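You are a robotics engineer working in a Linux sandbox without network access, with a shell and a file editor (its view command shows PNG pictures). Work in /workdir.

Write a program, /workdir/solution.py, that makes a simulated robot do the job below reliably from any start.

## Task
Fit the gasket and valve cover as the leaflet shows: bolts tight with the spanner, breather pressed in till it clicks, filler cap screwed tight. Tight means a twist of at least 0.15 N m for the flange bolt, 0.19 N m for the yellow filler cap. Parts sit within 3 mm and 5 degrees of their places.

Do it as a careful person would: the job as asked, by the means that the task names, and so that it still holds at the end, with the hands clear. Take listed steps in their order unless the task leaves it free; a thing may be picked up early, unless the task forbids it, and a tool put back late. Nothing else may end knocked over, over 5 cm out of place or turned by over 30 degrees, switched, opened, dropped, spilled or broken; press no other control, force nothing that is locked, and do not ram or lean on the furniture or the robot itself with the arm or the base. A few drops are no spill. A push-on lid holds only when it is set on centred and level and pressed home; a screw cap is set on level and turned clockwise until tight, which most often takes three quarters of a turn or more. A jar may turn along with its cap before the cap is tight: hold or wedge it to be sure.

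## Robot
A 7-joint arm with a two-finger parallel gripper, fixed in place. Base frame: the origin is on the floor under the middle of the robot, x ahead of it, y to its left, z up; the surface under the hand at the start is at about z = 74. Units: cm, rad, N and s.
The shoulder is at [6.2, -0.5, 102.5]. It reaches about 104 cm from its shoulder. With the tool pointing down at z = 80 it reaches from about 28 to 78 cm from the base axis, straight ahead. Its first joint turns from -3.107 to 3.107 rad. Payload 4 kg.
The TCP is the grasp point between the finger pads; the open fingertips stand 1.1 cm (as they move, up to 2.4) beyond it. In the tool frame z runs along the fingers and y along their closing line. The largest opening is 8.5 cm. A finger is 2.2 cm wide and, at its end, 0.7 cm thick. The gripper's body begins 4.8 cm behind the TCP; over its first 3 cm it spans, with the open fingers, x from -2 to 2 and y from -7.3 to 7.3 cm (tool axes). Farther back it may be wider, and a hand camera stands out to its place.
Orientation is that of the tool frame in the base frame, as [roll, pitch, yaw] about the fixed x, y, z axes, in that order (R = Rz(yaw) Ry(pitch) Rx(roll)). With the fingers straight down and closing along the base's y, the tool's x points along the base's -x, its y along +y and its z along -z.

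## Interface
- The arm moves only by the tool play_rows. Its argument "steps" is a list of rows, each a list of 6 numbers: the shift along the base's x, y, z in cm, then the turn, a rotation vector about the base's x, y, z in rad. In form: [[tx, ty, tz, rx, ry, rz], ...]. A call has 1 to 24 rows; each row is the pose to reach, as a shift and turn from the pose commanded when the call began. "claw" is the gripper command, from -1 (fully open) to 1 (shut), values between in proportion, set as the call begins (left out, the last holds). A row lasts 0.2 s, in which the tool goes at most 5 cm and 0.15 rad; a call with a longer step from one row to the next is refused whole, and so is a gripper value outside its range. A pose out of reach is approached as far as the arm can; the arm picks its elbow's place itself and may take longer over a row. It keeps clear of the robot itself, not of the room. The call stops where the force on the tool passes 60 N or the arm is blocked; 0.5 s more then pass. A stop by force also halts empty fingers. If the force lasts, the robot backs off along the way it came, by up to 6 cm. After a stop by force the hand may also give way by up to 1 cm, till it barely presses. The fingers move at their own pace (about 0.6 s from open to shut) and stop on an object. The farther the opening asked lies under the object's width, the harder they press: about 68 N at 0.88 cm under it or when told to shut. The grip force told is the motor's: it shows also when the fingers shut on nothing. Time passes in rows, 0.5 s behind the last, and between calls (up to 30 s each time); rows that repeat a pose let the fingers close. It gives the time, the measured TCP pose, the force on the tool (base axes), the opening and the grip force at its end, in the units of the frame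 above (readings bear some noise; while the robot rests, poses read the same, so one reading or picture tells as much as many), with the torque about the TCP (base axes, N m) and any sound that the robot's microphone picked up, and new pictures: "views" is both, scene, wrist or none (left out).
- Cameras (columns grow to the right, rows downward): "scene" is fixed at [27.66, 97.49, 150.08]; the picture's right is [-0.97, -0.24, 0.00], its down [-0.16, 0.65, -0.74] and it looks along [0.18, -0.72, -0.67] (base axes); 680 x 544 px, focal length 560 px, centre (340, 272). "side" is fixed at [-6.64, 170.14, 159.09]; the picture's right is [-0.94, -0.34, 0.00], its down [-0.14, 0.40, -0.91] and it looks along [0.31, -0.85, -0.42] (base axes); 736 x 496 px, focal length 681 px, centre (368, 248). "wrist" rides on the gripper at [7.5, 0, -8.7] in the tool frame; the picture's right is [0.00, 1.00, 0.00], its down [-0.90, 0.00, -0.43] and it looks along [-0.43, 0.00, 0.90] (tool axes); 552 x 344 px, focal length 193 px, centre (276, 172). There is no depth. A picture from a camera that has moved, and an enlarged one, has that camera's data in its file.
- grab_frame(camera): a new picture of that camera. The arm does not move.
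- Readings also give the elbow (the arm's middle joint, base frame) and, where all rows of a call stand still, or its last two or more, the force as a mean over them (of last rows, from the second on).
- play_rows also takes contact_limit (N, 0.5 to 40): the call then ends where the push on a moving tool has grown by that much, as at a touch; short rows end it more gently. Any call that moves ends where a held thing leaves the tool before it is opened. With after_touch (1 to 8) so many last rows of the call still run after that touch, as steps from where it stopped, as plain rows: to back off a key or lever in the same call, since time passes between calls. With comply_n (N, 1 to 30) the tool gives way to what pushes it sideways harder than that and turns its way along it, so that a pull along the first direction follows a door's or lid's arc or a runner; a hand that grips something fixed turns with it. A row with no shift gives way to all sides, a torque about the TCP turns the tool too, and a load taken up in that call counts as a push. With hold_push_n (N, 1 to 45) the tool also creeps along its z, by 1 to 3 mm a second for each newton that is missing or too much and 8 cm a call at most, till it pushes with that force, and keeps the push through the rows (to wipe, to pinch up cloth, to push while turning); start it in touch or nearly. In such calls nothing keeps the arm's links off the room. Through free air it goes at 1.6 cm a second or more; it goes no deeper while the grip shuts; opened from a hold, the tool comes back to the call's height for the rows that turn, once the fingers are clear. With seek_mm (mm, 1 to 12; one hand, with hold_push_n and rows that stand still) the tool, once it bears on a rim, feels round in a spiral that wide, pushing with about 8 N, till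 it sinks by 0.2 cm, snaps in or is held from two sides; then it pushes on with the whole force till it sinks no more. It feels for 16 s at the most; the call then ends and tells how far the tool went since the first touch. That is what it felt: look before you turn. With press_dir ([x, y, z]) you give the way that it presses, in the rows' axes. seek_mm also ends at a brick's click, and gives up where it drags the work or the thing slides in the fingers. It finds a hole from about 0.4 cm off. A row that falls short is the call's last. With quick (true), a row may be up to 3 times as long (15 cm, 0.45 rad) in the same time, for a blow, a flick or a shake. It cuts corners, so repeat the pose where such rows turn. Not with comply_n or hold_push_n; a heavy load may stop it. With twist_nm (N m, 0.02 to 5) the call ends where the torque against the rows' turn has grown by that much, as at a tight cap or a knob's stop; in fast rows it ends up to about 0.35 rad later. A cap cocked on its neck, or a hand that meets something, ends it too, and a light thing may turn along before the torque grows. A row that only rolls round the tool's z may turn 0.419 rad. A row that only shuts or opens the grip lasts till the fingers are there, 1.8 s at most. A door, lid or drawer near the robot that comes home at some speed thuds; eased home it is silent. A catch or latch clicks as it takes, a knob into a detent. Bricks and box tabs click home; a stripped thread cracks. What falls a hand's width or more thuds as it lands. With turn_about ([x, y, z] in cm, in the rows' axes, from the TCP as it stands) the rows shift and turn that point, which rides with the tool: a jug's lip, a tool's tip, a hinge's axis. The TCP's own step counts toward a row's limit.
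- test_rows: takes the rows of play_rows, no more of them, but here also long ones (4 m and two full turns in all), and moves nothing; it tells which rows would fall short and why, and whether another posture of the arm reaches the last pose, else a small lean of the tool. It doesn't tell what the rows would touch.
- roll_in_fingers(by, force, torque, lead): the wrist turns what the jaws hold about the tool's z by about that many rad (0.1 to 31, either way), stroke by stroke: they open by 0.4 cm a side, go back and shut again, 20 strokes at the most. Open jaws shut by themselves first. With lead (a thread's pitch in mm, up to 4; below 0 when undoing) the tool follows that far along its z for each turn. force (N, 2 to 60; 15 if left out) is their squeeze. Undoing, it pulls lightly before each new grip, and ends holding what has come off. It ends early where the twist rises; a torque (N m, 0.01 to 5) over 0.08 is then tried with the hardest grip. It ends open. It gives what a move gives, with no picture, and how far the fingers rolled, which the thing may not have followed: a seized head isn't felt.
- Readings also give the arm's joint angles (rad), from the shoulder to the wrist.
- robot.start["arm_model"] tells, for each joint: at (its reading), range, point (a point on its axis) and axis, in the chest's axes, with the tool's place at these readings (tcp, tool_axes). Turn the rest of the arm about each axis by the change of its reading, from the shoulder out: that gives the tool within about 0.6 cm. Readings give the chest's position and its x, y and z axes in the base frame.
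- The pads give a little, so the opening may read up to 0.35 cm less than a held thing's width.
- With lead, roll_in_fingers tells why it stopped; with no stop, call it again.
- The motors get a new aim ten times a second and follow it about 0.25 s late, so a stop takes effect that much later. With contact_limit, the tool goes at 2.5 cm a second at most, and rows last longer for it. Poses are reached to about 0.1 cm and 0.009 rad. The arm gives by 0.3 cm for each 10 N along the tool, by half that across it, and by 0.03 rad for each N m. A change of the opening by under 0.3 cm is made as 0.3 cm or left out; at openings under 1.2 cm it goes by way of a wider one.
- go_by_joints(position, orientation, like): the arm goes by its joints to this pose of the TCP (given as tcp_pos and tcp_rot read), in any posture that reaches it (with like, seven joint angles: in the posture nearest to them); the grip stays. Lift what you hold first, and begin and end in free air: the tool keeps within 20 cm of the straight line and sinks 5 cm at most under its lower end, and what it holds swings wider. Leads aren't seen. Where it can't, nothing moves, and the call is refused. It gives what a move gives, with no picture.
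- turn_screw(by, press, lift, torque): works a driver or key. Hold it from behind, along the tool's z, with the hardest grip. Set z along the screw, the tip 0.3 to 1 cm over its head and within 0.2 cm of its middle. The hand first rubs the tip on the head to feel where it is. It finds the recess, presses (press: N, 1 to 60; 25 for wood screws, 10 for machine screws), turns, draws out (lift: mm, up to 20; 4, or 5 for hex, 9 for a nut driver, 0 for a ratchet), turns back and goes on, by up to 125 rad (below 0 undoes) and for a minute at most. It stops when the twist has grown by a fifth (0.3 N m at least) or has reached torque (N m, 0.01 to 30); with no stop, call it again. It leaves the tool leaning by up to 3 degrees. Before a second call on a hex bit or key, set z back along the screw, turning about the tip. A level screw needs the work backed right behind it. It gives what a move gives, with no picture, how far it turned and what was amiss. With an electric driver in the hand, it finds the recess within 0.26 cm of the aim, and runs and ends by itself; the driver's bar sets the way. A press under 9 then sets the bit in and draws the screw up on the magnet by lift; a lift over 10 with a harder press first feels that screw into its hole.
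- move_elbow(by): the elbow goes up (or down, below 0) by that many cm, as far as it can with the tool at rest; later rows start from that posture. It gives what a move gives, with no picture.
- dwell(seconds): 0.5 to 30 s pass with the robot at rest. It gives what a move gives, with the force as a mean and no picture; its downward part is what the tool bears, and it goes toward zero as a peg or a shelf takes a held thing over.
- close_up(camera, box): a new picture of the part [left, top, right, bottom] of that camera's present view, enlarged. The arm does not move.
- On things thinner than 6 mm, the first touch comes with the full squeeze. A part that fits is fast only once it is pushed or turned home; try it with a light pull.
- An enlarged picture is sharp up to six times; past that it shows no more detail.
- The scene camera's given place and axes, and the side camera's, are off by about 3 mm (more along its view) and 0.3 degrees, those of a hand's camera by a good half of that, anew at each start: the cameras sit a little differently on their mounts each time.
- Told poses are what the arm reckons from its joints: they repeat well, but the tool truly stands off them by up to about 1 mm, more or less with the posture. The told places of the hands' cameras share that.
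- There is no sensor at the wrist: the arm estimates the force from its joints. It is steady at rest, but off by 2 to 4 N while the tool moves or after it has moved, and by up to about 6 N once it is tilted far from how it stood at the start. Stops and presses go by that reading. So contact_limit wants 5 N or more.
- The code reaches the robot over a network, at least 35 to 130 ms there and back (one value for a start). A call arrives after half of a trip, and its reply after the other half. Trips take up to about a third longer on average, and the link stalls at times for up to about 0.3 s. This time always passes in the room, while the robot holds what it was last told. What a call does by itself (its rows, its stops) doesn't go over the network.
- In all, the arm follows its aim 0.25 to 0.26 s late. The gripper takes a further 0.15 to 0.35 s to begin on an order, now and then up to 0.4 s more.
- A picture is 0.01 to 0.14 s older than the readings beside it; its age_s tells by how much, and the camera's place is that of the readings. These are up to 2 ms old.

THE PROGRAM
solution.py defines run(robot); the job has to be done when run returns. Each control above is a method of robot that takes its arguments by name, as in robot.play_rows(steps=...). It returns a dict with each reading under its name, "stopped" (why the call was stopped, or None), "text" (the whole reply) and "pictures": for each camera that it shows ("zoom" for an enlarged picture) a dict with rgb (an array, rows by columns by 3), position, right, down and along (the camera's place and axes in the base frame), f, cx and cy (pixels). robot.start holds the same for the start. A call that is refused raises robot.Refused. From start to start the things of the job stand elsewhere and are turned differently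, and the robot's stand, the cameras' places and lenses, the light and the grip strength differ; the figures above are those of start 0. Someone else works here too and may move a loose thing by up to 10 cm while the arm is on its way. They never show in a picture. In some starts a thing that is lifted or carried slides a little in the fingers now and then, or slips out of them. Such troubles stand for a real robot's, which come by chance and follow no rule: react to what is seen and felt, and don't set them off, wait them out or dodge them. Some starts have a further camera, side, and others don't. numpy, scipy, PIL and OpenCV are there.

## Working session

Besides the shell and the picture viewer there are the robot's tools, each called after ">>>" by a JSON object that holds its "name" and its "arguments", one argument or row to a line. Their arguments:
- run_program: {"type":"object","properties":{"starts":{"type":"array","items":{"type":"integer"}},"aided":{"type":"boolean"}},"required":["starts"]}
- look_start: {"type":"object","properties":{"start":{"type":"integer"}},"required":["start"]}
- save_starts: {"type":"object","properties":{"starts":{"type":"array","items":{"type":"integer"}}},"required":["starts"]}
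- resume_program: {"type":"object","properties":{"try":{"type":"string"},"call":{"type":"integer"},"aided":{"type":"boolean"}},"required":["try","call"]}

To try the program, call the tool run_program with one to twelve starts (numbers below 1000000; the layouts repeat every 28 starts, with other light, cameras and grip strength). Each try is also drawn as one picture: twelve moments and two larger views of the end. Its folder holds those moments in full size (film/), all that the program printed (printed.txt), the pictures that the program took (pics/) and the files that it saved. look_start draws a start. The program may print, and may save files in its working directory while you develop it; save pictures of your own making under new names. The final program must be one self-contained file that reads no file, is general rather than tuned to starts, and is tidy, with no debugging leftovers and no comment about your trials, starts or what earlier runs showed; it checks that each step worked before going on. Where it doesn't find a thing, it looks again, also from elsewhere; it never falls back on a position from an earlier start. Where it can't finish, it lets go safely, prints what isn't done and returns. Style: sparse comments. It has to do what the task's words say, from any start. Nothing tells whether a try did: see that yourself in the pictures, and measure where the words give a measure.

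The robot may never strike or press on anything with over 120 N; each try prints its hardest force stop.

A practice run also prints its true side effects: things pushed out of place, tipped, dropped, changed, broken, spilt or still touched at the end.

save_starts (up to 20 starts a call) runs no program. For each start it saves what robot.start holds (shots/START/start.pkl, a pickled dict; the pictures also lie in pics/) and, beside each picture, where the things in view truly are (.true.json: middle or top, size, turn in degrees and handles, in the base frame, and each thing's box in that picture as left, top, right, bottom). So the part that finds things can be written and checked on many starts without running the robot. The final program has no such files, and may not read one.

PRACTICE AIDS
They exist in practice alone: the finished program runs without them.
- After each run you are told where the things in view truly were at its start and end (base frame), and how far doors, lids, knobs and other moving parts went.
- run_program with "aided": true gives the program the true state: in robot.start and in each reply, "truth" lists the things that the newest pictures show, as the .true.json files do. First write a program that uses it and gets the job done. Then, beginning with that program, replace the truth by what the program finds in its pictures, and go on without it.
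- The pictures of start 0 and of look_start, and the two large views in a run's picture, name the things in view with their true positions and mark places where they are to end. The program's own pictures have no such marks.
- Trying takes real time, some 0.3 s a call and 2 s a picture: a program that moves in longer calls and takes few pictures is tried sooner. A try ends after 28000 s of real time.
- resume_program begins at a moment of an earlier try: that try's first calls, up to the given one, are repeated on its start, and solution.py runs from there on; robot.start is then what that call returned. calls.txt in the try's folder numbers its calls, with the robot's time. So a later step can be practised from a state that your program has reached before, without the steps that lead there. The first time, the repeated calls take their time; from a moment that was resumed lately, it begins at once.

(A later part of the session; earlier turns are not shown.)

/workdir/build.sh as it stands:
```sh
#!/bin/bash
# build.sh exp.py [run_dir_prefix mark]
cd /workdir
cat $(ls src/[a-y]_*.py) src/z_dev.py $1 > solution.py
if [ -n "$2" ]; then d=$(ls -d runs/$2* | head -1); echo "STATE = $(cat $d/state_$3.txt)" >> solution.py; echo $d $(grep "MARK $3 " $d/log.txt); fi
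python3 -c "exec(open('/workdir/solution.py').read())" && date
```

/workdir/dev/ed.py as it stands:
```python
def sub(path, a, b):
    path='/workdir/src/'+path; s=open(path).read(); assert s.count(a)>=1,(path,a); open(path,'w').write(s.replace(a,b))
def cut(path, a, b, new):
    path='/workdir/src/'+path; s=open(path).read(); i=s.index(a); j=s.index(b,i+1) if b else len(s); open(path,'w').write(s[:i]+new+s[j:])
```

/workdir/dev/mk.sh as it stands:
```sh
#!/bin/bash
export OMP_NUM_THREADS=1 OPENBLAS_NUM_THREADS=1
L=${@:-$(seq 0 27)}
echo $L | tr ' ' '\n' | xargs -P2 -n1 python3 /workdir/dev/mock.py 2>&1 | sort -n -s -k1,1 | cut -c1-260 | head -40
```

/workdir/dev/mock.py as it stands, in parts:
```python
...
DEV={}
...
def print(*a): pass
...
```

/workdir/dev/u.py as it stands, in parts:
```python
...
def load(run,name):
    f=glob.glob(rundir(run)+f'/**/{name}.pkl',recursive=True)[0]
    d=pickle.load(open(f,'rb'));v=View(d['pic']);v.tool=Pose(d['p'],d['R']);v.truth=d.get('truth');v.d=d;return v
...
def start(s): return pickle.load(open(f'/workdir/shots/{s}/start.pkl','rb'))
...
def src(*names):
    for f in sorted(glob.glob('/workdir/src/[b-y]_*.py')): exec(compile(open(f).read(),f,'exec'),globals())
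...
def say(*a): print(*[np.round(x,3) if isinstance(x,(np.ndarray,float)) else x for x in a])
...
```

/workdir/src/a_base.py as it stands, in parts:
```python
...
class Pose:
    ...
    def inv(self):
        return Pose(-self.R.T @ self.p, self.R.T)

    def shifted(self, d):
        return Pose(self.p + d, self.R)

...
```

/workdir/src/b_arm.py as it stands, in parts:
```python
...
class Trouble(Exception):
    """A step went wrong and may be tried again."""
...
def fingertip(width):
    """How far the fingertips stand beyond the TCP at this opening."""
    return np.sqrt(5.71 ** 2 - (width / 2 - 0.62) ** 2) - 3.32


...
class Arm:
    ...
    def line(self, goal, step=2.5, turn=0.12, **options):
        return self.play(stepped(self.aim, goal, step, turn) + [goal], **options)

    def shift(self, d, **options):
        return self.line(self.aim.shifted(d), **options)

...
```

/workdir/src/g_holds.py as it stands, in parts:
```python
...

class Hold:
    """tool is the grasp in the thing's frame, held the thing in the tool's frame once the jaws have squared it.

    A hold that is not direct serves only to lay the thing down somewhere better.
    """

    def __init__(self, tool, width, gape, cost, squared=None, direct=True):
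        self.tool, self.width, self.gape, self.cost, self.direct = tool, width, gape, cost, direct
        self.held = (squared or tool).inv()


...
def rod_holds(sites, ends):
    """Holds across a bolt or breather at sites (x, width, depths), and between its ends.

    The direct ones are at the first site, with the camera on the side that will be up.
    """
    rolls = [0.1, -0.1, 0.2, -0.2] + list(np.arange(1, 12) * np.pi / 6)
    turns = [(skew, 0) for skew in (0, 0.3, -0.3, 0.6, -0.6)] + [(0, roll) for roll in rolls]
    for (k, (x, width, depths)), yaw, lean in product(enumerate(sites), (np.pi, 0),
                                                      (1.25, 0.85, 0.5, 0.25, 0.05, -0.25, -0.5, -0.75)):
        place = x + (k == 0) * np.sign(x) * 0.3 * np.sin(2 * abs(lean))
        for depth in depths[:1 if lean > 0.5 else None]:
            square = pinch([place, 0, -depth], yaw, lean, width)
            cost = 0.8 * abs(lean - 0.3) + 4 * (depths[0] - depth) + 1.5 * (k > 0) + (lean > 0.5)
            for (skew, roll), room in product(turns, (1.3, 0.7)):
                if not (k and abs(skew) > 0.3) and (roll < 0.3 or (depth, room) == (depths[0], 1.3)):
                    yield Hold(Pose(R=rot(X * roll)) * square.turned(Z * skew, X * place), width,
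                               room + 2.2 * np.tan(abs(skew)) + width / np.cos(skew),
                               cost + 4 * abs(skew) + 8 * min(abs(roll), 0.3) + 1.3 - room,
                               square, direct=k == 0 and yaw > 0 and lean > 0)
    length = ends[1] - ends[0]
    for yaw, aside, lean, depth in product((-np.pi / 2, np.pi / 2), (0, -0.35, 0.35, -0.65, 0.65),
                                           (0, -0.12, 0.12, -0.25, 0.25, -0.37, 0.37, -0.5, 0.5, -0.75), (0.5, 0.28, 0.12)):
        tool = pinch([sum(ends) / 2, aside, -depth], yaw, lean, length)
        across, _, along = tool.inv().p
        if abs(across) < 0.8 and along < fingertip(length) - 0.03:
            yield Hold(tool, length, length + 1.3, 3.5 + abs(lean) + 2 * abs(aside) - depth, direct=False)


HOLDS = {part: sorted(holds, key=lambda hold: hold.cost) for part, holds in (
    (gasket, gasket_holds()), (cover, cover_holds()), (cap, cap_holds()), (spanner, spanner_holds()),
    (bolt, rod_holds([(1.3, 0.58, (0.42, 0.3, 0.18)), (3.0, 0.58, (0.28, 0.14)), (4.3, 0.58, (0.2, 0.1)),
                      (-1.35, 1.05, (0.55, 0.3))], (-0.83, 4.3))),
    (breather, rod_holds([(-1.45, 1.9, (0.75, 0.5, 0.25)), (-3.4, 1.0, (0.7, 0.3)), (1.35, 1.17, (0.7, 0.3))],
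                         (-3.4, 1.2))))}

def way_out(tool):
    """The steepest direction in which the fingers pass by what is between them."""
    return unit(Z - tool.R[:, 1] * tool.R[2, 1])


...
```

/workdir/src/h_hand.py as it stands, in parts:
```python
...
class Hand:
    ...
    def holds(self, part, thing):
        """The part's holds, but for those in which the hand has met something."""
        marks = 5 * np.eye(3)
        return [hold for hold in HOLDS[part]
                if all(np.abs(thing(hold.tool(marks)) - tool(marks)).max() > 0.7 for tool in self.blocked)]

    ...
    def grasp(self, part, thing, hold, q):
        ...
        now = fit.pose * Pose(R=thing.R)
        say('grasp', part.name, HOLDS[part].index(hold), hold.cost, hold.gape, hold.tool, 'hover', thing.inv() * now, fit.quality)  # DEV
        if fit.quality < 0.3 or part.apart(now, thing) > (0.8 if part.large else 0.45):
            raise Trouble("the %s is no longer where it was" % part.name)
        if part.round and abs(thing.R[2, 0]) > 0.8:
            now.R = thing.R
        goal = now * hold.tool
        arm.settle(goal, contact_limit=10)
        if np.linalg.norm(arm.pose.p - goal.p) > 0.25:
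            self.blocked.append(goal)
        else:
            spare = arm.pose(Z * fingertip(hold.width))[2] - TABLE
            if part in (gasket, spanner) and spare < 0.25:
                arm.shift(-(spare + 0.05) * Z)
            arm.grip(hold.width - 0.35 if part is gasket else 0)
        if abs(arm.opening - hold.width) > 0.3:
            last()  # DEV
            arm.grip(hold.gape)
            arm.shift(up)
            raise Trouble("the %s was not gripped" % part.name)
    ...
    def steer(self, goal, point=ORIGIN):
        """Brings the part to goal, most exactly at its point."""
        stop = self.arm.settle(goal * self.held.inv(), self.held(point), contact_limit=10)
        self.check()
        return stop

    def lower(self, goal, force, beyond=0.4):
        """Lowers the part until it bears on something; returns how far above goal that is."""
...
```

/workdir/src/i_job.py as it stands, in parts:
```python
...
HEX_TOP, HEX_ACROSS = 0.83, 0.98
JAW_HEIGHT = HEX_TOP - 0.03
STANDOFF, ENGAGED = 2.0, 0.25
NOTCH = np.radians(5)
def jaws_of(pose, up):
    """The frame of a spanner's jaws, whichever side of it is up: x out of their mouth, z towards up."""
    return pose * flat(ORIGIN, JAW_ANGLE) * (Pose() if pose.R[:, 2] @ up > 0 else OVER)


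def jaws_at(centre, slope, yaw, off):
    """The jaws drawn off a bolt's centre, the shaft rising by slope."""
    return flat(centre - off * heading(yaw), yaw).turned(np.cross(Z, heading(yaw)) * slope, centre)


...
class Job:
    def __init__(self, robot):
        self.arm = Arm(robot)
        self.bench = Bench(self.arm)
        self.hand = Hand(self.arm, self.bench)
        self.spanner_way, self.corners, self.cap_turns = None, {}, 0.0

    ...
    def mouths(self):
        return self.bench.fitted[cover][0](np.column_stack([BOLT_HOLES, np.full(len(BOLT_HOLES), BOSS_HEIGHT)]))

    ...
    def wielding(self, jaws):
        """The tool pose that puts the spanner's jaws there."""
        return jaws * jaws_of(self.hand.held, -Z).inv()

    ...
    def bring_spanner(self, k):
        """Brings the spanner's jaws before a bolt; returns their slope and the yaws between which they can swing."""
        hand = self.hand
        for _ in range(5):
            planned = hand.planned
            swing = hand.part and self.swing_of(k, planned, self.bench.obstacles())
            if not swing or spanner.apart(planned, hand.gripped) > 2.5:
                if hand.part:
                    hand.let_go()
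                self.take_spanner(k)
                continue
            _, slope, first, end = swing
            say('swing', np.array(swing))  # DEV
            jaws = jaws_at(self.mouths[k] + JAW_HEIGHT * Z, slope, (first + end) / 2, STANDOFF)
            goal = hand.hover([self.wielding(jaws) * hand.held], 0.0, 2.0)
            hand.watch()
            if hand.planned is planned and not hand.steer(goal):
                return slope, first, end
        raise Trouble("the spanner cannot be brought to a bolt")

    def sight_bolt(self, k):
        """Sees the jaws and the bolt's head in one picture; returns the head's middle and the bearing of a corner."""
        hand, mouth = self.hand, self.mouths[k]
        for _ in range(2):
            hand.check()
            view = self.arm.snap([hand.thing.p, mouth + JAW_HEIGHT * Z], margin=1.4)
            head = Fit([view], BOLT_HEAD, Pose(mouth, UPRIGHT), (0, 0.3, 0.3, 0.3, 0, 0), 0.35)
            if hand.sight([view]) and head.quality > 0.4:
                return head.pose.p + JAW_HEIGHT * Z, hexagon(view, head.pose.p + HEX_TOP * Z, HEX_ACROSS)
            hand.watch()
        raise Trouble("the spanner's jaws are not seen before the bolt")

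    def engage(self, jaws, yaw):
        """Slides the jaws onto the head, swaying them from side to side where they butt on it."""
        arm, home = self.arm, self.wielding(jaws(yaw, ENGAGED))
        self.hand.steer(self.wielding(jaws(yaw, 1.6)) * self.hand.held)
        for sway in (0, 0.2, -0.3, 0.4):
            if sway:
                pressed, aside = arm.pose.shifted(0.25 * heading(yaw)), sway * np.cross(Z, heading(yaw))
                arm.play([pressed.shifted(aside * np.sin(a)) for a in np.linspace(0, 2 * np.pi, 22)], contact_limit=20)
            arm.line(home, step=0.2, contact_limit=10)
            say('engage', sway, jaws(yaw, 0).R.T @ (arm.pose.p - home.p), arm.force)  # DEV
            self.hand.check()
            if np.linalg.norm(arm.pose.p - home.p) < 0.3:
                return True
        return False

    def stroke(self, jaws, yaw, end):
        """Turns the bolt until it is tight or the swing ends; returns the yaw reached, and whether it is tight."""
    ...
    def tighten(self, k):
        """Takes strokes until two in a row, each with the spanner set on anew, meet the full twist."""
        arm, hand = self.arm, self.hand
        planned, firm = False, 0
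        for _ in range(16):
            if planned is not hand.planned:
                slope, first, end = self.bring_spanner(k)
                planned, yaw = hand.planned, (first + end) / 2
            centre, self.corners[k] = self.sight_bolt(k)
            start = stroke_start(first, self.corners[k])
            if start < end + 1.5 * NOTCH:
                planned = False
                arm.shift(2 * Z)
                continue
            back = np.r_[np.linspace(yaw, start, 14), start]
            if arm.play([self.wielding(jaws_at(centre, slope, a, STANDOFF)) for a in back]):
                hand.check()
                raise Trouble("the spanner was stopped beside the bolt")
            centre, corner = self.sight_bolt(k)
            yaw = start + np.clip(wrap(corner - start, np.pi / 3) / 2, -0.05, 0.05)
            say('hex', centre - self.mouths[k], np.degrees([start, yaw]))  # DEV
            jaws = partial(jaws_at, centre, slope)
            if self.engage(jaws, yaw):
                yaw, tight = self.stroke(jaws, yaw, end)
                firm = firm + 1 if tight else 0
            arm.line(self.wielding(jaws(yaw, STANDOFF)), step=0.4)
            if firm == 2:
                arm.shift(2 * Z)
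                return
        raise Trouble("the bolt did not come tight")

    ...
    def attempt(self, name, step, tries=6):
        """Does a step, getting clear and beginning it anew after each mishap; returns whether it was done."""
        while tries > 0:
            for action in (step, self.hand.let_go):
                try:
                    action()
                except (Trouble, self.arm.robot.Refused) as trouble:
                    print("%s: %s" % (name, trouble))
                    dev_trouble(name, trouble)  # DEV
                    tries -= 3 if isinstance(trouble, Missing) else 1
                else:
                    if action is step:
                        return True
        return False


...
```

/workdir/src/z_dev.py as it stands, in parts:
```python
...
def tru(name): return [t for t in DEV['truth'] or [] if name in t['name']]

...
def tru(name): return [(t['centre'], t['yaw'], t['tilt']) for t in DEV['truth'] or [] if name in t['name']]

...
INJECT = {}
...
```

View /workdir/dev/v.png

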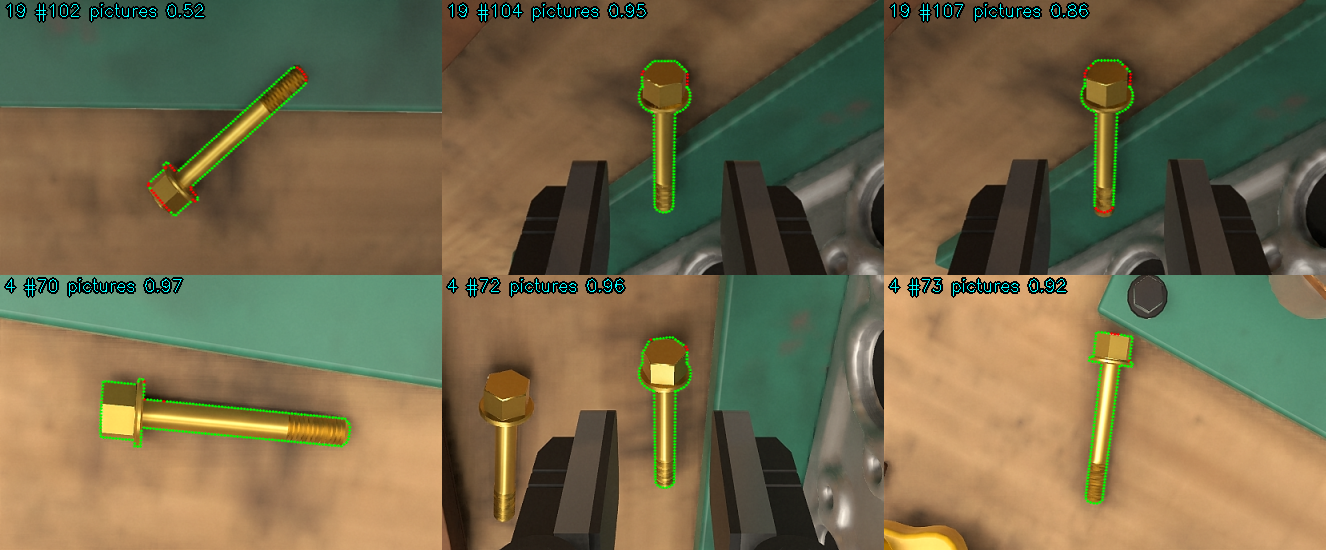

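```bash
cd /workdir && cat > /tmp/e.py <<'E'
import sys; sys.path.insert(0,'dev')
from ed import *
sub('g_holds.py','at sites (x, width, depths), and between','at sites (x of the pads, x of what they pinch, width, depths), and between')
sub('g_holds.py','''    for (k, (x, width, depths)), yaw, lean in product(enumerate(sites), (np.pi, 0),
                                                      (1.25, 0.85, 0.5, 0.25, 0.05, -0.25, -0.5, -0.75)):''','''    for (k, (x, pinched, width, depths)), yaw, lean in product(enumerate(sites), (np.pi, 0),
                                                               (1.25, 0.85, 0.5, 0.25, 0.05, -0.25, -0.5, -0.75)):''')
sub('g_holds.py','''            for (skew, roll), room in product(turns, (1.3, 0.7)):
''','''            if k and not between_pads(square.inv()(X * pinched), width, 0.1):
                continue
            for (skew, roll), room in product(turns, (1.3, 0.7)):
''')
sub('g_holds.py','''        across, _, along = tool.inv().p
        if abs(across) < 0.8 and along < fingertip(length) - 0.03:
''','''        if between_pads(tool.inv().p, length, 0.03):
''')
sub('g_holds.py','class Hold:','''def between_pads(point, width, depth):
    return abs(point[0]) < 0.9 and point[2] < fingertip(width) - depth


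class Hold:''')
cut('g_holds.py','    (bolt, rod_holds(','\n\ndef way_out','''    (bolt, rod_holds([(1.3, 1.3, 0.58, (0.42, 0.3, 0.18)), (3.0, 3.0, 0.58, (0.28, 0.14)), (4.2, 3.7, 0.58, (0.2, 0.12)),
                      (-0.7, -0.1, 1.22, (0.55, 0.35))], (-0.83, 4.3))),
    (breather, rod_holds([(-1.45, -1.0, 1.9, (0.75, 0.5, 0.25)), (-3.4, -3.0, 1.0, (0.7, 0.3)),
                          (1.35, 0.75, 1.17, (0.7, 0.3))], (-3.4, 1.2))))}
''')
sub('h_hand.py','''        if np.linalg.norm(arm.pose.p - goal.p) > 0.25:
            self.blocked.append(goal)
        else:
''','''        self.blocked.append(goal)
        if np.linalg.norm(arm.pose.p - goal.p) < 0.25:
''')
sub('h_hand.py','but for those in which the hand has met something.','but for those that have just failed.')
sub('i_job.py','JAW_HEIGHT = HEX_TOP - 0.03\n','JAW_HEIGHT, JAW_THICK = 0.88, 0.48\n')
sub('i_job.py','self.spanner_way, self.corners, self.cap_turns = None, {}, 0.0','self.spanner_way, self.corners, self.jaw_height, self.cap_turns = None, {}, JAW_HEIGHT, 0.0')
sub('i_job.py','jaws = jaws_at(self.mouths[k] + JAW_HEIGHT * Z, slope, (first','jaws = jaws_at(self.mouths[k] + self.jaw_height * Z, slope, (first')
sub('i_job.py','return head.pose.p + JAW_HEIGHT * Z,','return head.pose.p + self.jaw_height * Z,')
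sub('i_job.py','    def engage(self','''    def feel_height(self, k, jaws, yaw):
        """Rests the jaws' tips on the bolt's boss, since pictures tell their height only roughly."""
        arm, hand, boss = self.arm, self.hand, self.mouths[k][2]
        tips, over = np.array([0.8, 0, -JAW_THICK]), jaws(yaw, 1.45)
        resting = self.wielding(over.shifted((boss - over(tips)[2]) * Z)) * hand.held
        arm.shift(0.7 * Z)
        hand.steer(resting.shifted(0.9 * Z))
        hand.lower(resting, 6, beyond=0.5)
        touched = arm.pose
        arm.shift(0.5 * Z)
        arm.line(self.wielding(jaws(yaw, STANDOFF).shifted(0.2 * Z)))
        self.sight_bolt(k)
        self.jaw_height = JAW_HEIGHT - 0.05 + np.clip(jaws_of(touched * hand.held, Z)(tips)[2] - boss, -0.3, 0.5)
        say('felt', self.jaw_height)  # DEV

    def engage(self''')
cut('i_job.py','            if self.engage(jaws, yaw):','        raise Trouble("the bolt did not come tight")','''            engaged = self.engage(jaws, yaw)
            if engaged:
                yaw, tight = self.stroke(jaws, yaw, end)
                firm = firm + 1 if tight else 0
            arm.line(self.wielding(jaws(yaw, STANDOFF)), step=0.4)
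            if firm == 2:
                arm.shift(2 * Z)
                return
            if not engaged or not firm and n % 4 == 3 or DEV.get('feel'):  # DEV
                self.feel_height(k, jaws, yaw)  # DEV
                continue  # DEV
            if not engaged or not firm and n % 4 == 3:
                self.feel_height(k, jaws, yaw)
''')
sub('i_job.py','        for _ in range(16):\n','        for n in range(16):\n')
sub('i_job.py','tries=6','tries=8')
sub('i_job.py','tries -= 3 if','tries -= 4 if')
E
python3 /tmp/e.py; python3 -c "
exec(open('dev/u.py').read());src()
print({p.name:len(h) for p,h in HOLDS.items()})"; export OMP_NUM_THREADS=1; python3 dev/mc.py bolt 60 | tail -1 | sed 's/np.float64//g'; dev/mk.sh 4 19 27 12; grep -h "^# \(wound\|pressed\)" runs/026_start{3,5,27}/log.txt | cut -c1-90 | head -30
```

```text
{'gasket': 80, 'cover': 44, 'filler cap': 324, 'spanner': 414, 'bolt': 1969, 'breather': 2005}
 bolt 1969 [(0, 99, (0.95)), (0.3, 115, (0.97)), (0.6, 136, (0.99)), (1, 291, (0.99)), (2, 263, (1.0)), (3, 1665, (1.0))]
4 ok calls 352 sim 628 cpu 27 aside bolt 24 True [-14.27  -1.96   0.66] | aside bolt 24 True [-10.2   -1.36   0.66]
12 ok calls 326 sim 605 cpu 17 aside bolt 24 True [-10.15  -3.12   0.66]
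19 ok calls 337 sim 577 cpu 24 aside bolt 24 True [-10.68  -3.26   0.66]
27 ok calls 352 sim 619 cpu 18 aside bolt 24 True [-10.29   2.93   0.66] | aside bolt 24 True [ -5.35 -13.97   0.66]
# pressed  snap 12.8 [([67.0, 16.4, 87.2], -90.0, 1)]
# wound 1.59 0.0 [([66.9, 33.1, 87.8], -61.0, 0)]
# wound 3.13 0.0 [([66.9, 33.1, 87.6], 119.0, 0)]
# wound 3.15 0.0 [([66.9, 33.1, 87.4], -61.0, 0)]
# wound 1.55 0.6 [([66.9, 33.1, 87.3], -150.0, 0)]
# pressed  snap 16.6 [([67.0, 11.4, 87.2], 124.0, 1)]
# wound 1.15 0.0 [([67.1, 28.1, 87.8], 115.0, 0)]
# wound 3.14 0.0 [([67.1, 28.1, 87.6], -65.0, 0)]
# wound 3.14 0.0 [([67.1, 28.1, 87.4], 115.0, 0)]
# wound 2.01 0.67 [([67.1, 28.1, 87.3], 0.0, 0)]
# pressed  snap 4.7 [([56.9, 1.5, 87.3], -90.0, 1)]
# wound 1.23 0.0 [([57.0, 18.3, 87.8], 110.0, 0)]
# wound 3.13 0.0 [([57.0, 18.3, 87.6], -70.0, 0)]
# wound 3.15 0.0 [([57.0, 18.3, 87.4], 109.0, 0)]
# wound 1.92 0.97 [([57.0, 18.3, 87.3], 0.0, 0)]
```

```bash
cd /workdir && grep -l "crack" runs/*/log.txt | head; cat > exp/mix.py <<'E'
_steps = dev_steps
def dev_steps(job, steps):
    p = tru('cover')[0][0] if tru('cover') else [t['centre'] for t in job.arm.robot.start['truth'] if 'cover' in t['name']][0]
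    if any(np.hypot(p[0] - x, p[1] - y) < 0.5 for x, y in ((74.4, 41.1), (78.6, 43.8), (60.6, 41.5), (65.0, 35.0))):
        DEV['feel'] = DEV['top'] = 1
    else:
        INJECT.update({'gasket': .15, 'cover': .1, 'bolt': .1, 'spanner': .06, 'breather': .12, 'filler cap': .12, 'decay': .4})
    return _steps(job, steps)
E
./build.sh exp/mix.py; cp -r src src_v4; python3 - <<'E'
import pickle
print([k for k in pickle.load(open('/workdir/shots/9/start.pkl','rb'))])
E
grep -n "truth" exp/drop.py | head -3
```

```text
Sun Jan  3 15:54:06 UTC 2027
['stopped', 'text', 'clock', 'tcp_pos', 'tcp_rot', 'ft_force', 'torque', 'opening', 'finger_force', 'joint angles', 'elbow', 'chest position', 'chest axes', 'pictures', 'arm_model']
32:            T = [t for t in DEV['truth'] if part.name in t['name']]
38:            out.append(dict(part=PARTS.index(part), lost=lost, wide=[v.number for v in wide], close=[v.number for v in close], truth=t, bench=dev_enc(vars(bench))))
```

>>> {"name": "run_program", "arguments": {
  "starts": [9,19,27,4,28,35,41,42,44,46,49,50],
  "aided": true
}}

```text
start 9: the program ran to its end; ended at 3545 s after 1496 calls; force stops 0; side effects: none; picture: runs/027_start9/film.png
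truly, at the start (base frame, cm): cork gasket middle [71.0, -15.5, 75.5], turned -90.0 degrees; small valve cover middle [74.4, 41.1, 76.7], turned 8.0 degrees; flange bolt middle [54.5, 39.5, 74.7], turned 43.0 degrees; flange bolt middle [53.8, 44.7, 74.5], turned -100.0 degrees; flange bolt middle [46.9, 38.9, 74.4], turned -91.0 degrees; flange bolt middle [60.1, 26.1, 74.5], turned -144.0 degrees; breather valve middle [51.2, 55.5, 74.9], turned 102.0 degrees; yellow filler cap middle [50.4, 26.1, 75.7], turned -125.0 degrees; combination spanner middle [54.5, -12.0, 75.8], turned -90.0 degrees
truly, at the end (base frame, cm): cork gasket middle [72.0, 15.0, 81.9], turned -90.0 degrees; small valve cover middle [72.0, 14.9, 84.8], turned -90.0 degrees; flange bolt middle [65.6, 5.5, 83.8], turned -104.0 degrees; flange bolt middle [78.4, 9.5, 83.8], turned -13.0 degrees; flange bolt middle [65.6, 24.5, 83.8], turned 43.0 degrees; flange bolt middle [78.4, 20.5, 83.8], turned -118.0 degrees; breather valve middle [71.9, 6.5, 87.3], turned -179.0 degrees; yellow filler cap middle [72.0, 23.1, 87.3], turned 30.0 degrees; combination spanner middle [58.1, -9.2, 75.0], turned -69.0 degrees
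FAILED at put the spanner back 5 the bolt slipped out of the fingers; 7 the bolt does not stand in its hole; 7 the bolt slipped out of the fingers; 10 the spanner slipped out of the fingers; 10 the spanner slipped out of the fingers; 12 the spanner slipped out of the fingers; 12 the spanner was not gripped; 12 the spanner was not found; 12 the spanner was not gripped; 12 the spanner is no longer where it was; 14 the filler cap slipped out of the fingers

start 19: the program ran to its end; ended at 5772 s after 2766 calls; force stops 0; side effects: none; picture: runs/027_start19/film.png
truly, at the start (base frame, cm): cork gasket middle [71.0, -25.5, 75.5], turned -90.0 degrees; small valve cover middle [78.6, 43.8, 76.7], turned 52.0 degrees; flange bolt middle [57.3, 29.8, 74.7], turned -45.0 degrees; flange bolt middle [71.5, 23.5, 74.5], turned -54.0 degrees; flange bolt middle [56.4, -7.8, 74.5], turned 147.0 degrees; flange bolt middle [62.5, 0.6, 74.9], turned -171.0 degrees; breather valve middle [55.4, 41.1, 74.9], turned -21.0 degrees; yellow filler cap middle [50.1, 18.0, 75.7], turned 169.0 degrees
truly, at the end (base frame, cm): cork gasket middle [72.0, 5.0, 81.9], turned -90.0 degrees; small valve cover middle [72.0, 5.0, 84.8], turned -90.0 degrees; flange bolt middle [65.6, 14.5, 83.8], turned 34.0 degrees; flange bolt middle [65.6, -4.5, 83.8], turned 117.0 degrees; flange bolt middle [78.4, -0.5, 84.3], turned -95.0 degrees; flange bolt middle [78.4, 10.5, 83.8], turned 98.0 degrees; breather valve middle [55.4, 41.1, 74.9], turned -21.0 degrees; yellow filler cap middle [50.1, 18.0, 75.7], turned 169.0 degrees; combination spanner middle [54.5, -22.0, 75.8], turned -90.0 degrees
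FAILED at tighten bolt 2 7 the bolt is no longer where it was; 9 the spanner's jaws are not seen before the bolt; 9 the spanner's jaws are not seen before the bolt; 9 the bolt did not come tight; 9 the bolt did not come tight; 9 the spanner's jaws are not seen before the bolt; 9 the spanner's jaws are not seen before the bolt; 9 the bolt did not come tight; 9 the spanner's jaws are not seen before the bolt

start 27: the program ran to its end; ended at 339 s after 176 calls; force stops 0; side effects: none; picture: runs/027_start27/film.png
truly, at the start (base frame, cm): cork gasket middle [56.0, -20.5, 75.5], turned -90.0 degrees; small valve cover middle [60.6, 41.5, 76.7], turned -94.0 degrees; flange bolt middle [42.4, -3.5, 74.5], turned -20.0 degrees; flange bolt middle [51.8, -5.7, 74.5], turned -85.0 degrees; flange bolt middle [45.0, 12.6, 74.5], turned -169.0 degrees; flange bolt middle [44.9, -5.3, 74.5], turned -118.0 degrees; breather valve middle [40.8, 24.4, 74.9], turned -90.0 degrees; yellow filler cap middle [46.7, 36.3, 75.7], turned -13.0 degrees; combination spanner middle [39.5, -17.0, 75.8], turned -90.0 degrees; leaflet middle [82.6, 5.5, 87.3], turned -86.0 degrees
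truly, at the end (base frame, cm): cork gasket middle [56.9, 10.0, 82.0], turned -90.0 degrees; small valve cover middle [60.6, 41.5, 76.7], turned -94.0 degrees; flange bolt middle [42.4, -3.5, 74.5], turned -20.0 degrees; flange bolt middle [51.8, -5.7, 74.5], turned -85.0 degrees; flange bolt middle [45.0, 12.6, 74.5], turned -169.0 degrees; flange bolt middle [44.9, -5.3, 74.5], turned -118.0 degrees; breather valve middle [40.8, 24.4, 74.9], turned -90.0 degrees; yellow filler cap middle [46.7, 36.3, 75.7], turned -13.0 degrees; combination spanner middle [39.5, -17.0, 75.8], turned -90.0 degrees
FAILED at lay the gasket 2 the gasket does not lie on its seat; 2 the gasket was not gripped; 2 the gasket was not gripped; 2 the gasket was not gripped; 2 the gasket was not gripped; 2 the gasket does not come free; 2 the gasket was not gripped; 2 the gasket was not gripped

start 4: the program ran to its end; ended at 1256 s after 371 calls; force stops 0; side effects: none; picture: runs/027_start4/film.png
truly, at the start (base frame, cm): cork gasket middle [61.0, -20.5, 75.5], turned -90.0 degrees; small valve cover middle [65.0, 35.0, 76.7], turned 175.0 degrees; flange bolt middle [47.6, 6.3, 74.5], turned -161.0 degrees; flange bolt middle [51.9, 6.8, 74.5], turned -22.0 degrees; flange bolt middle [50.5, 22.2, 74.5], turned 134.0 degrees; flange bolt middle [39.4, 17.4, 74.5], turned -157.0 degrees; breather valve middle [40.2, 36.0, 74.9], turned 101.0 degrees; yellow filler cap middle [42.8, 25.4, 75.7], turned 51.0 degrees
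truly, at the end (base frame, cm): cork gasket middle [62.0, 10.1, 81.9], turned -90.0 degrees; small valve cover middle [61.9, 10.0, 84.8], turned -90.0 degrees; flange bolt middle [55.6, 0.5, 83.8], turned 115.0 degrees; flange bolt middle [51.9, 6.8, 74.5], turned -22.0 degrees; flange bolt middle [68.4, 4.5, 83.8], turned -52.0 degrees; flange bolt middle [55.6, 19.5, 83.8], turned -25.0 degrees; breather valve middle [40.2, 36.0, 74.9], turned 101.0 degrees; yellow filler cap middle [42.8, 25.4, 75.7], turned 51.0 degrees; combination spanner middle [44.5, -17.0, 75.8], turned -90.0 degrees
FAILED at put in bolt 4 4 the bolt slipped out of the fingers; 5 the bolt cannot be reached; 7 the bolt cannot be reached; 7 the bolt cannot be reached; 7 the bolt cannot be reached; 7 the bolt cannot be reached; 7 the bolt cannot be reached; 7 the bolt cannot be reached; 7 the bolt cannot be reached; 7 the bolt cannot be reached

start 28: the program ran to its end; ended at 1502 s after 446 calls; force stops 0; side effects: none; picture: runs/027_start28/film.png
truly, at the start (base frame, cm): cork gasket middle [61.0, -15.5, 75.5], turned -90.0 degrees; small valve cover middle [69.2, 46.9, 76.7], turned -96.0 degrees; flange bolt middle [38.5, 38.8, 74.5], turned 159.0 degrees; flange bolt middle [53.8, 51.8, 74.5], turned -82.0 degrees; flange bolt middle [37.3, 21.7, 74.5], turned -129.0 degrees; flange bolt middle [52.2, 36.7, 74.5], turned 111.0 degrees; breather valve middle [43.6, 3.3, 75.0], turned -87.0 degrees; yellow filler cap middle [51.6, 61.7, 75.7], turned 63.0 degrees
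truly, at the end (base frame, cm): cork gasket middle [62.0, 15.0, 81.9], turned -90.0 degrees; small valve cover middle [62.0, 15.0, 84.8], turned -90.0 degrees; flange bolt middle [55.6, 24.5, 83.8], turned -75.0 degrees; flange bolt middle [55.6, 5.5, 83.8], turned -26.0 degrees; flange bolt middle [68.4, 9.5, 83.8], turned 148.0 degrees; flange bolt middle [68.4, 20.5, 83.8], turned 6.0 degrees; breather valve middle [43.6, 3.3, 75.0], turned -87.0 degrees; yellow filler cap middle [51.6, 61.7, 75.7], turned 63.0 degrees
FAILED at tighten bolt 2 5 the bolt slipped out of the fingers; 9 the spanner slipped out of the fingers; 9 the spanner cannot be reached; 9 the spanner cannot be reached; 9 the spanner cannot be reached; 9 the spanner cannot be reached; 9 the spanner cannot be reached; 9 the spanner cannot be reached; 9 the spanner cannot be reached

start 35: the program ran to its end; ended at 1821 s after 643 calls; force stops 0; side effects: none; picture: runs/027_start35/film.png
truly, at the start (base frame, cm): cork gasket middle [66.0, -15.5, 75.5], turned -90.0 degrees; small valve cover middle [68.2, 36.8, 76.7], turned -179.0 degrees; flange bolt middle [44.0, 39.5, 74.5], turned 162.0 degrees; flange bolt middle [44.0, 4.0, 74.5], turned -161.0 degrees; flange bolt middle [52.7, 1.0, 74.5], turned 130.0 degrees; flange bolt middle [56.2, 18.4, 74.5], turned 49.0 degrees; breather valve middle [49.5, 52.2, 74.9], turned -73.0 degrees; yellow filler cap middle [65.4, 51.1, 75.7], turned 41.0 degrees; combination spanner middle [49.5, -12.0, 75.8], turned -90.0 degrees
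truly, at the end (base frame, cm): cork gasket middle [66.9, 14.9, 81.9], turned -90.0 degrees; small valve cover middle [66.9, 14.9, 84.8], turned -90.0 degrees; flange bolt middle [73.4, 9.5, 83.8], turned 33.0 degrees; flange bolt middle [60.6, 24.5, 83.8], turned 55.0 degrees; flange bolt middle [60.6, 5.5, 83.8], turned 37.0 degrees; flange bolt middle [73.4, 20.5, 83.8], turned 133.0 degrees; breather valve middle [66.9, 6.4, 87.2], turned -105.0 degrees; yellow filler cap middle [66.9, 23.1, 87.3], turned -150.0 degrees; combination spanner middle [49.4, -12.0, 75.8], turned -90.0 degrees
DONE 2 the gasket slipped out of the fingers

start 41: the program ran to its end; ended at 367 s after 183 calls; force stops 0; side effects: none; picture: runs/027_start41/film.png
truly, at the start (base frame, cm): cork gasket middle [56.0, -15.5, 75.5], turned -90.0 degrees; small valve cover middle [58.8, 44.1, 76.7], turned 89.0 degrees; flange bolt middle [47.6, 32.4, 74.5], turned 76.0 degrees; flange bolt middle [41.4, 34.1, 74.7], turned -53.0 degrees; flange bolt middle [45.9, 48.0, 74.5], turned -176.0 degrees; flange bolt middle [43.0, 3.7, 74.5], turned 177.0 degrees; breather valve middle [33.9, 16.1, 74.9], turned 1.0 degrees; yellow filler cap middle [36.6, 42.3, 75.7], turned 74.0 degrees
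truly, at the end (base frame, cm): cork gasket middle [56.9, 14.9, 82.0], turned -90.0 degrees; small valve cover middle [58.8, 44.1, 76.7], turned 89.0 degrees; flange bolt middle [47.6, 32.4, 74.5], turned 76.0 degrees; flange bolt middle [41.4, 34.1, 74.7], turned -53.0 degrees; flange bolt middle [45.9, 48.0, 74.5], turned -176.0 degrees; flange bolt middle [43.0, 3.7, 74.5], turned 177.0 degrees; breather valve middle [33.9, 16.1, 74.9], turned 1.0 degrees; yellow filler cap middle [36.6, 42.3, 75.7], turned 74.0 degrees; combination spanner middle [39.5, -12.0, 75.8], turned -90.0 degrees
FAILED at lay the gasket 2 the gasket slipped out of the fingers; 2 the gasket does not lie on its seat; 2 the gasket was not gripped; 2 the gasket was not gripped; 2 the gasket was not gripped; 2 the gasket was not gripped; 2 the gasket does not come free; 2 the gasket was not gripped

start 42: the program ran to its end; ended at 1289 s after 388 calls; force stops 0; side effects: none; picture: runs/027_start42/film.png
truly, at the start (base frame, cm): cork gasket middle [28.6, -57.6, 75.5], turned -135.0 degrees; small valve cover middle [74.0, -18.3, 76.7], turned -45.0 degrees; flange bolt middle [63.6, -23.4, 74.5], turned 61.0 degrees; flange bolt middle [37.9, -35.8, 74.9], turned 142.0 degrees; flange bolt middle [53.9, -12.2, 74.7], turned -1.0 degrees; flange bolt middle [36.8, -18.9, 74.5], turned -154.0 degrees; breather valve middle [43.9, -26.4, 74.9], turned -144.0 degrees; yellow filler cap middle [65.4, 4.6, 75.7], turned -63.0 degrees
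truly, at the end (base frame, cm): cork gasket middle [50.9, -36.7, 82.0], turned -135.0 degrees; small valve cover middle [50.9, -36.7, 84.8], turned -135.0 degrees; flange bolt middle [62.2, -43.3, 74.5], turned 145.0 degrees; flange bolt middle [51.5, -45.2, 83.8], turned 63.0 degrees; flange bolt middle [39.7, -39.0, 83.8], turned 115.0 degrees; flange bolt middle [53.1, -25.5, 83.8], turned -98.0 degrees; breather valve middle [44.4, -27.0, 75.0], turned -54.0 degrees; yellow filler cap middle [65.4, 4.6, 75.7], turned -63.0 degrees; combination spanner middle [19.4, -43.5, 75.8], turned -135.0 degrees
FAILED at put in bolt 4 4 the bolt slipped out of the fingers; 5 the bolt slipped out of the fingers; 5 the bolt cannot be reached; 7 the bolt cannot be reached; 7 the bolt cannot be reached; 7 the bolt cannot be reached; 7 the bolt cannot be reached; 7 the bolt cannot be reached; 7 the bolt cannot be reached; 7 the bolt cannot be reached; 7 the bolt cannot be reached

start 44: the program ran to its end; ended at 2050 s after 697 calls; force stops 0; side effects: none; picture: runs/027_start44/film.png
truly, at the start (base frame, cm): cork gasket middle [56.0, -25.5, 75.5], turned -90.0 degrees; small valve cover middle [60.2, 42.3, 76.7], turned -88.0 degrees; flange bolt middle [44.9, 24.8, 74.5], turned -122.0 degrees; flange bolt middle [37.4, 20.5, 74.5], turned 66.0 degrees; flange bolt middle [43.9, 17.7, 74.5], turned 121.0 degrees; flange bolt middle [46.8, -9.4, 74.5], turned -175.0 degrees; breather valve middle [53.2, 24.4, 74.9], turned -135.0 degrees; yellow filler cap middle [38.2, 34.0, 75.7], turned -163.0 degrees
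truly, at the end (base frame, cm): cork gasket middle [56.9, 5.0, 81.9], turned -90.0 degrees; small valve cover middle [57.0, 5.0, 84.8], turned -90.0 degrees; flange bolt middle [50.6, 14.5, 83.8], turned -157.0 degrees; flange bolt middle [63.4, -0.5, 83.8], turned -166.0 degrees; flange bolt middle [50.6, -4.5, 83.8], turned 72.0 degrees; flange bolt middle [63.4, 10.5, 83.8], turned 158.0 degrees; breather valve middle [53.2, 24.4, 74.9], turned -135.0 degrees; yellow filler cap middle [38.2, 34.0, 75.7], turned -163.0 degrees; combination spanner middle [59.3, -2.4, 85.7], turned 82.0 degrees
FAILED at tighten bolt 2 2 the gasket slipped out of the fingers; 4 the bolt slipped out of the fingers; 5 the bolt slipped out of the fingers; 9 the spanner slipped out of the fingers; 9 the spanner was not found; 9 the spanner cannot be reached; 9 the arm was stopped on its way: out of reach; 9 the arm was stopped on its way: out of reach

start 46: the program ran to its end; ended at 2169 s after 825 calls; force stops 0; side effects: none; picture: runs/027_start46/film.png
truly, at the start (base frame, cm): cork gasket middle [7.4, -78.8, 75.5], turned -135.0 degrees; small valve cover middle [63.0, -32.7, 76.7], turned -131.0 degrees; flange bolt middle [14.2, -39.7, 74.5], turned -131.0 degrees; flange bolt middle [24.2, -42.8, 74.5], turned 147.0 degrees; flange bolt middle [-0.9, -71.2, 74.5], turned 74.0 degrees; flange bolt middle [4.8, -52.8, 74.5], turned 116.0 degrees; breather valve middle [43.6, -49.1, 74.9], turned 114.0 degrees; yellow filler cap middle [40.4, -34.3, 75.7], turned 85.0 degrees
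truly, at the end (base frame, cm): cork gasket middle [29.7, -58.0, 81.9], turned -135.0 degrees; small valve cover middle [29.7, -58.0, 84.8], turned -135.0 degrees; flange bolt middle [30.3, -66.4, 83.8], turned 52.0 degrees; flange bolt middle [38.1, -58.6, 83.8], turned -160.0 degrees; flange bolt middle [18.5, -60.2, 83.8], turned -26.0 degrees; flange bolt middle [31.9, -46.7, 83.8], turned 10.0 degrees; breather valve middle [23.7, -64.0, 87.2], turned -59.0 degrees; yellow filler cap middle [36.0, -51.9, 88.1], turned 176.0 degrees; combination spanner middle [-1.8, -64.7, 75.8], turned -134.0 degrees
FAILED at screw the filler cap on 7 the bolt slipped out of the fingers; 8 the spanner slipped out of the fingers; 13 the breather slipped out of the fingers; 14 the filler cap slipped out of the fingers; 14 the filler cap was not found; 14 the filler cap was not found

start 49: the program ran to its end; ended at 2066 s after 790 calls; force stops 1, the hardest at 60 N; side effects: none; picture: runs/027_start49/film.png
truly, at the start (base frame, cm): cork gasket middle [57.6, 28.7, 75.5], turned -45.0 degrees; small valve cover middle [9.7, 79.3, 76.7], turned -37.0 degrees; flange bolt middle [32.8, 70.8, 74.5], turned 154.0 degrees; flange bolt middle [8.3, 59.3, 74.5], turned 144.0 degrees; flange bolt middle [37.8, 31.5, 74.5], turned -55.0 degrees; flange bolt middle [16.8, 52.5, 74.5], turned 131.0 degrees; breather valve middle [19.0, 59.7, 74.9], turned 113.0 degrees; yellow filler cap middle [1.0, 63.5, 75.7], turned 91.0 degrees; combination spanner middle [43.5, 19.4, 75.8], turned -45.0 degrees
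truly, at the end (base frame, cm): cork gasket middle [36.7, 50.9, 81.9], turned -45.0 degrees; small valve cover middle [36.8, 50.8, 84.8], turned -45.0 degrees; flange bolt middle [37.4, 59.3, 83.8], turned -156.0 degrees; flange bolt middle [45.2, 51.6, 83.8], turned 94.0 degrees; flange bolt middle [25.5, 53.1, 83.8], turned -75.0 degrees; flange bolt middle [38.9, 39.7, 83.8], turned -56.0 degrees; breather valve middle [42.8, 44.8, 87.2], turned 19.0 degrees; yellow filler cap middle [31.0, 56.6, 87.3], turned -15.0 degrees; combination spanner middle [43.5, 19.4, 75.8], turned -45.0 degrees
DONE 7 the bolt slipped out of the fingers; 7 the bolt slipped out of the fingers; 7 the bolt was not gripped; 7 the bolt was not gripped; 8 the spanner was not gripped

start 50: the program ran to its end; ended at 2235 s after 848 calls; force stops 0; side effects: none; picture: runs/027_start50/film.png
truly, at the start (base frame, cm): cork gasket middle [71.0, -25.5, 75.5], turned -90.0 degrees; small valve cover middle [72.1, 34.7, 76.7], turned 84.0 degrees; flange bolt middle [59.5, 21.1, 74.5], turned 179.0 degrees; flange bolt middle [54.7, 15.6, 74.9], turned 110.0 degrees; flange bolt middle [59.6, 12.8, 74.5], turned 178.0 degrees; flange bolt middle [59.7, 0.8, 74.5], turned 138.0 degrees; breather valve middle [48.9, 0.1, 74.9], turned -152.0 degrees; yellow filler cap middle [56.1, 38.5, 75.7], turned -7.0 degrees
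truly, at the end (base frame, cm): cork gasket middle [72.0, 4.9, 81.9], turned -90.0 degrees; small valve cover middle [72.0, 5.0, 84.8], turned -90.0 degrees; flange bolt middle [78.4, -0.5, 83.8], turned 98.0 degrees; flange bolt middle [65.6, 14.5, 83.8], turned -116.0 degrees; flange bolt middle [78.4, 10.5, 83.8], turned -35.0 degrees; flange bolt middle [65.6, -4.5, 83.8], turned 23.0 degrees; breather valve middle [72.0, -3.5, 87.2], turned -101.0 degrees; yellow filler cap middle [72.0, 13.2, 87.3], turned 0.0 degrees; combination spanner middle [54.3, -22.2, 75.8], turned -90.0 degrees
DONE 4 the bolt slipped out of the fingers
```

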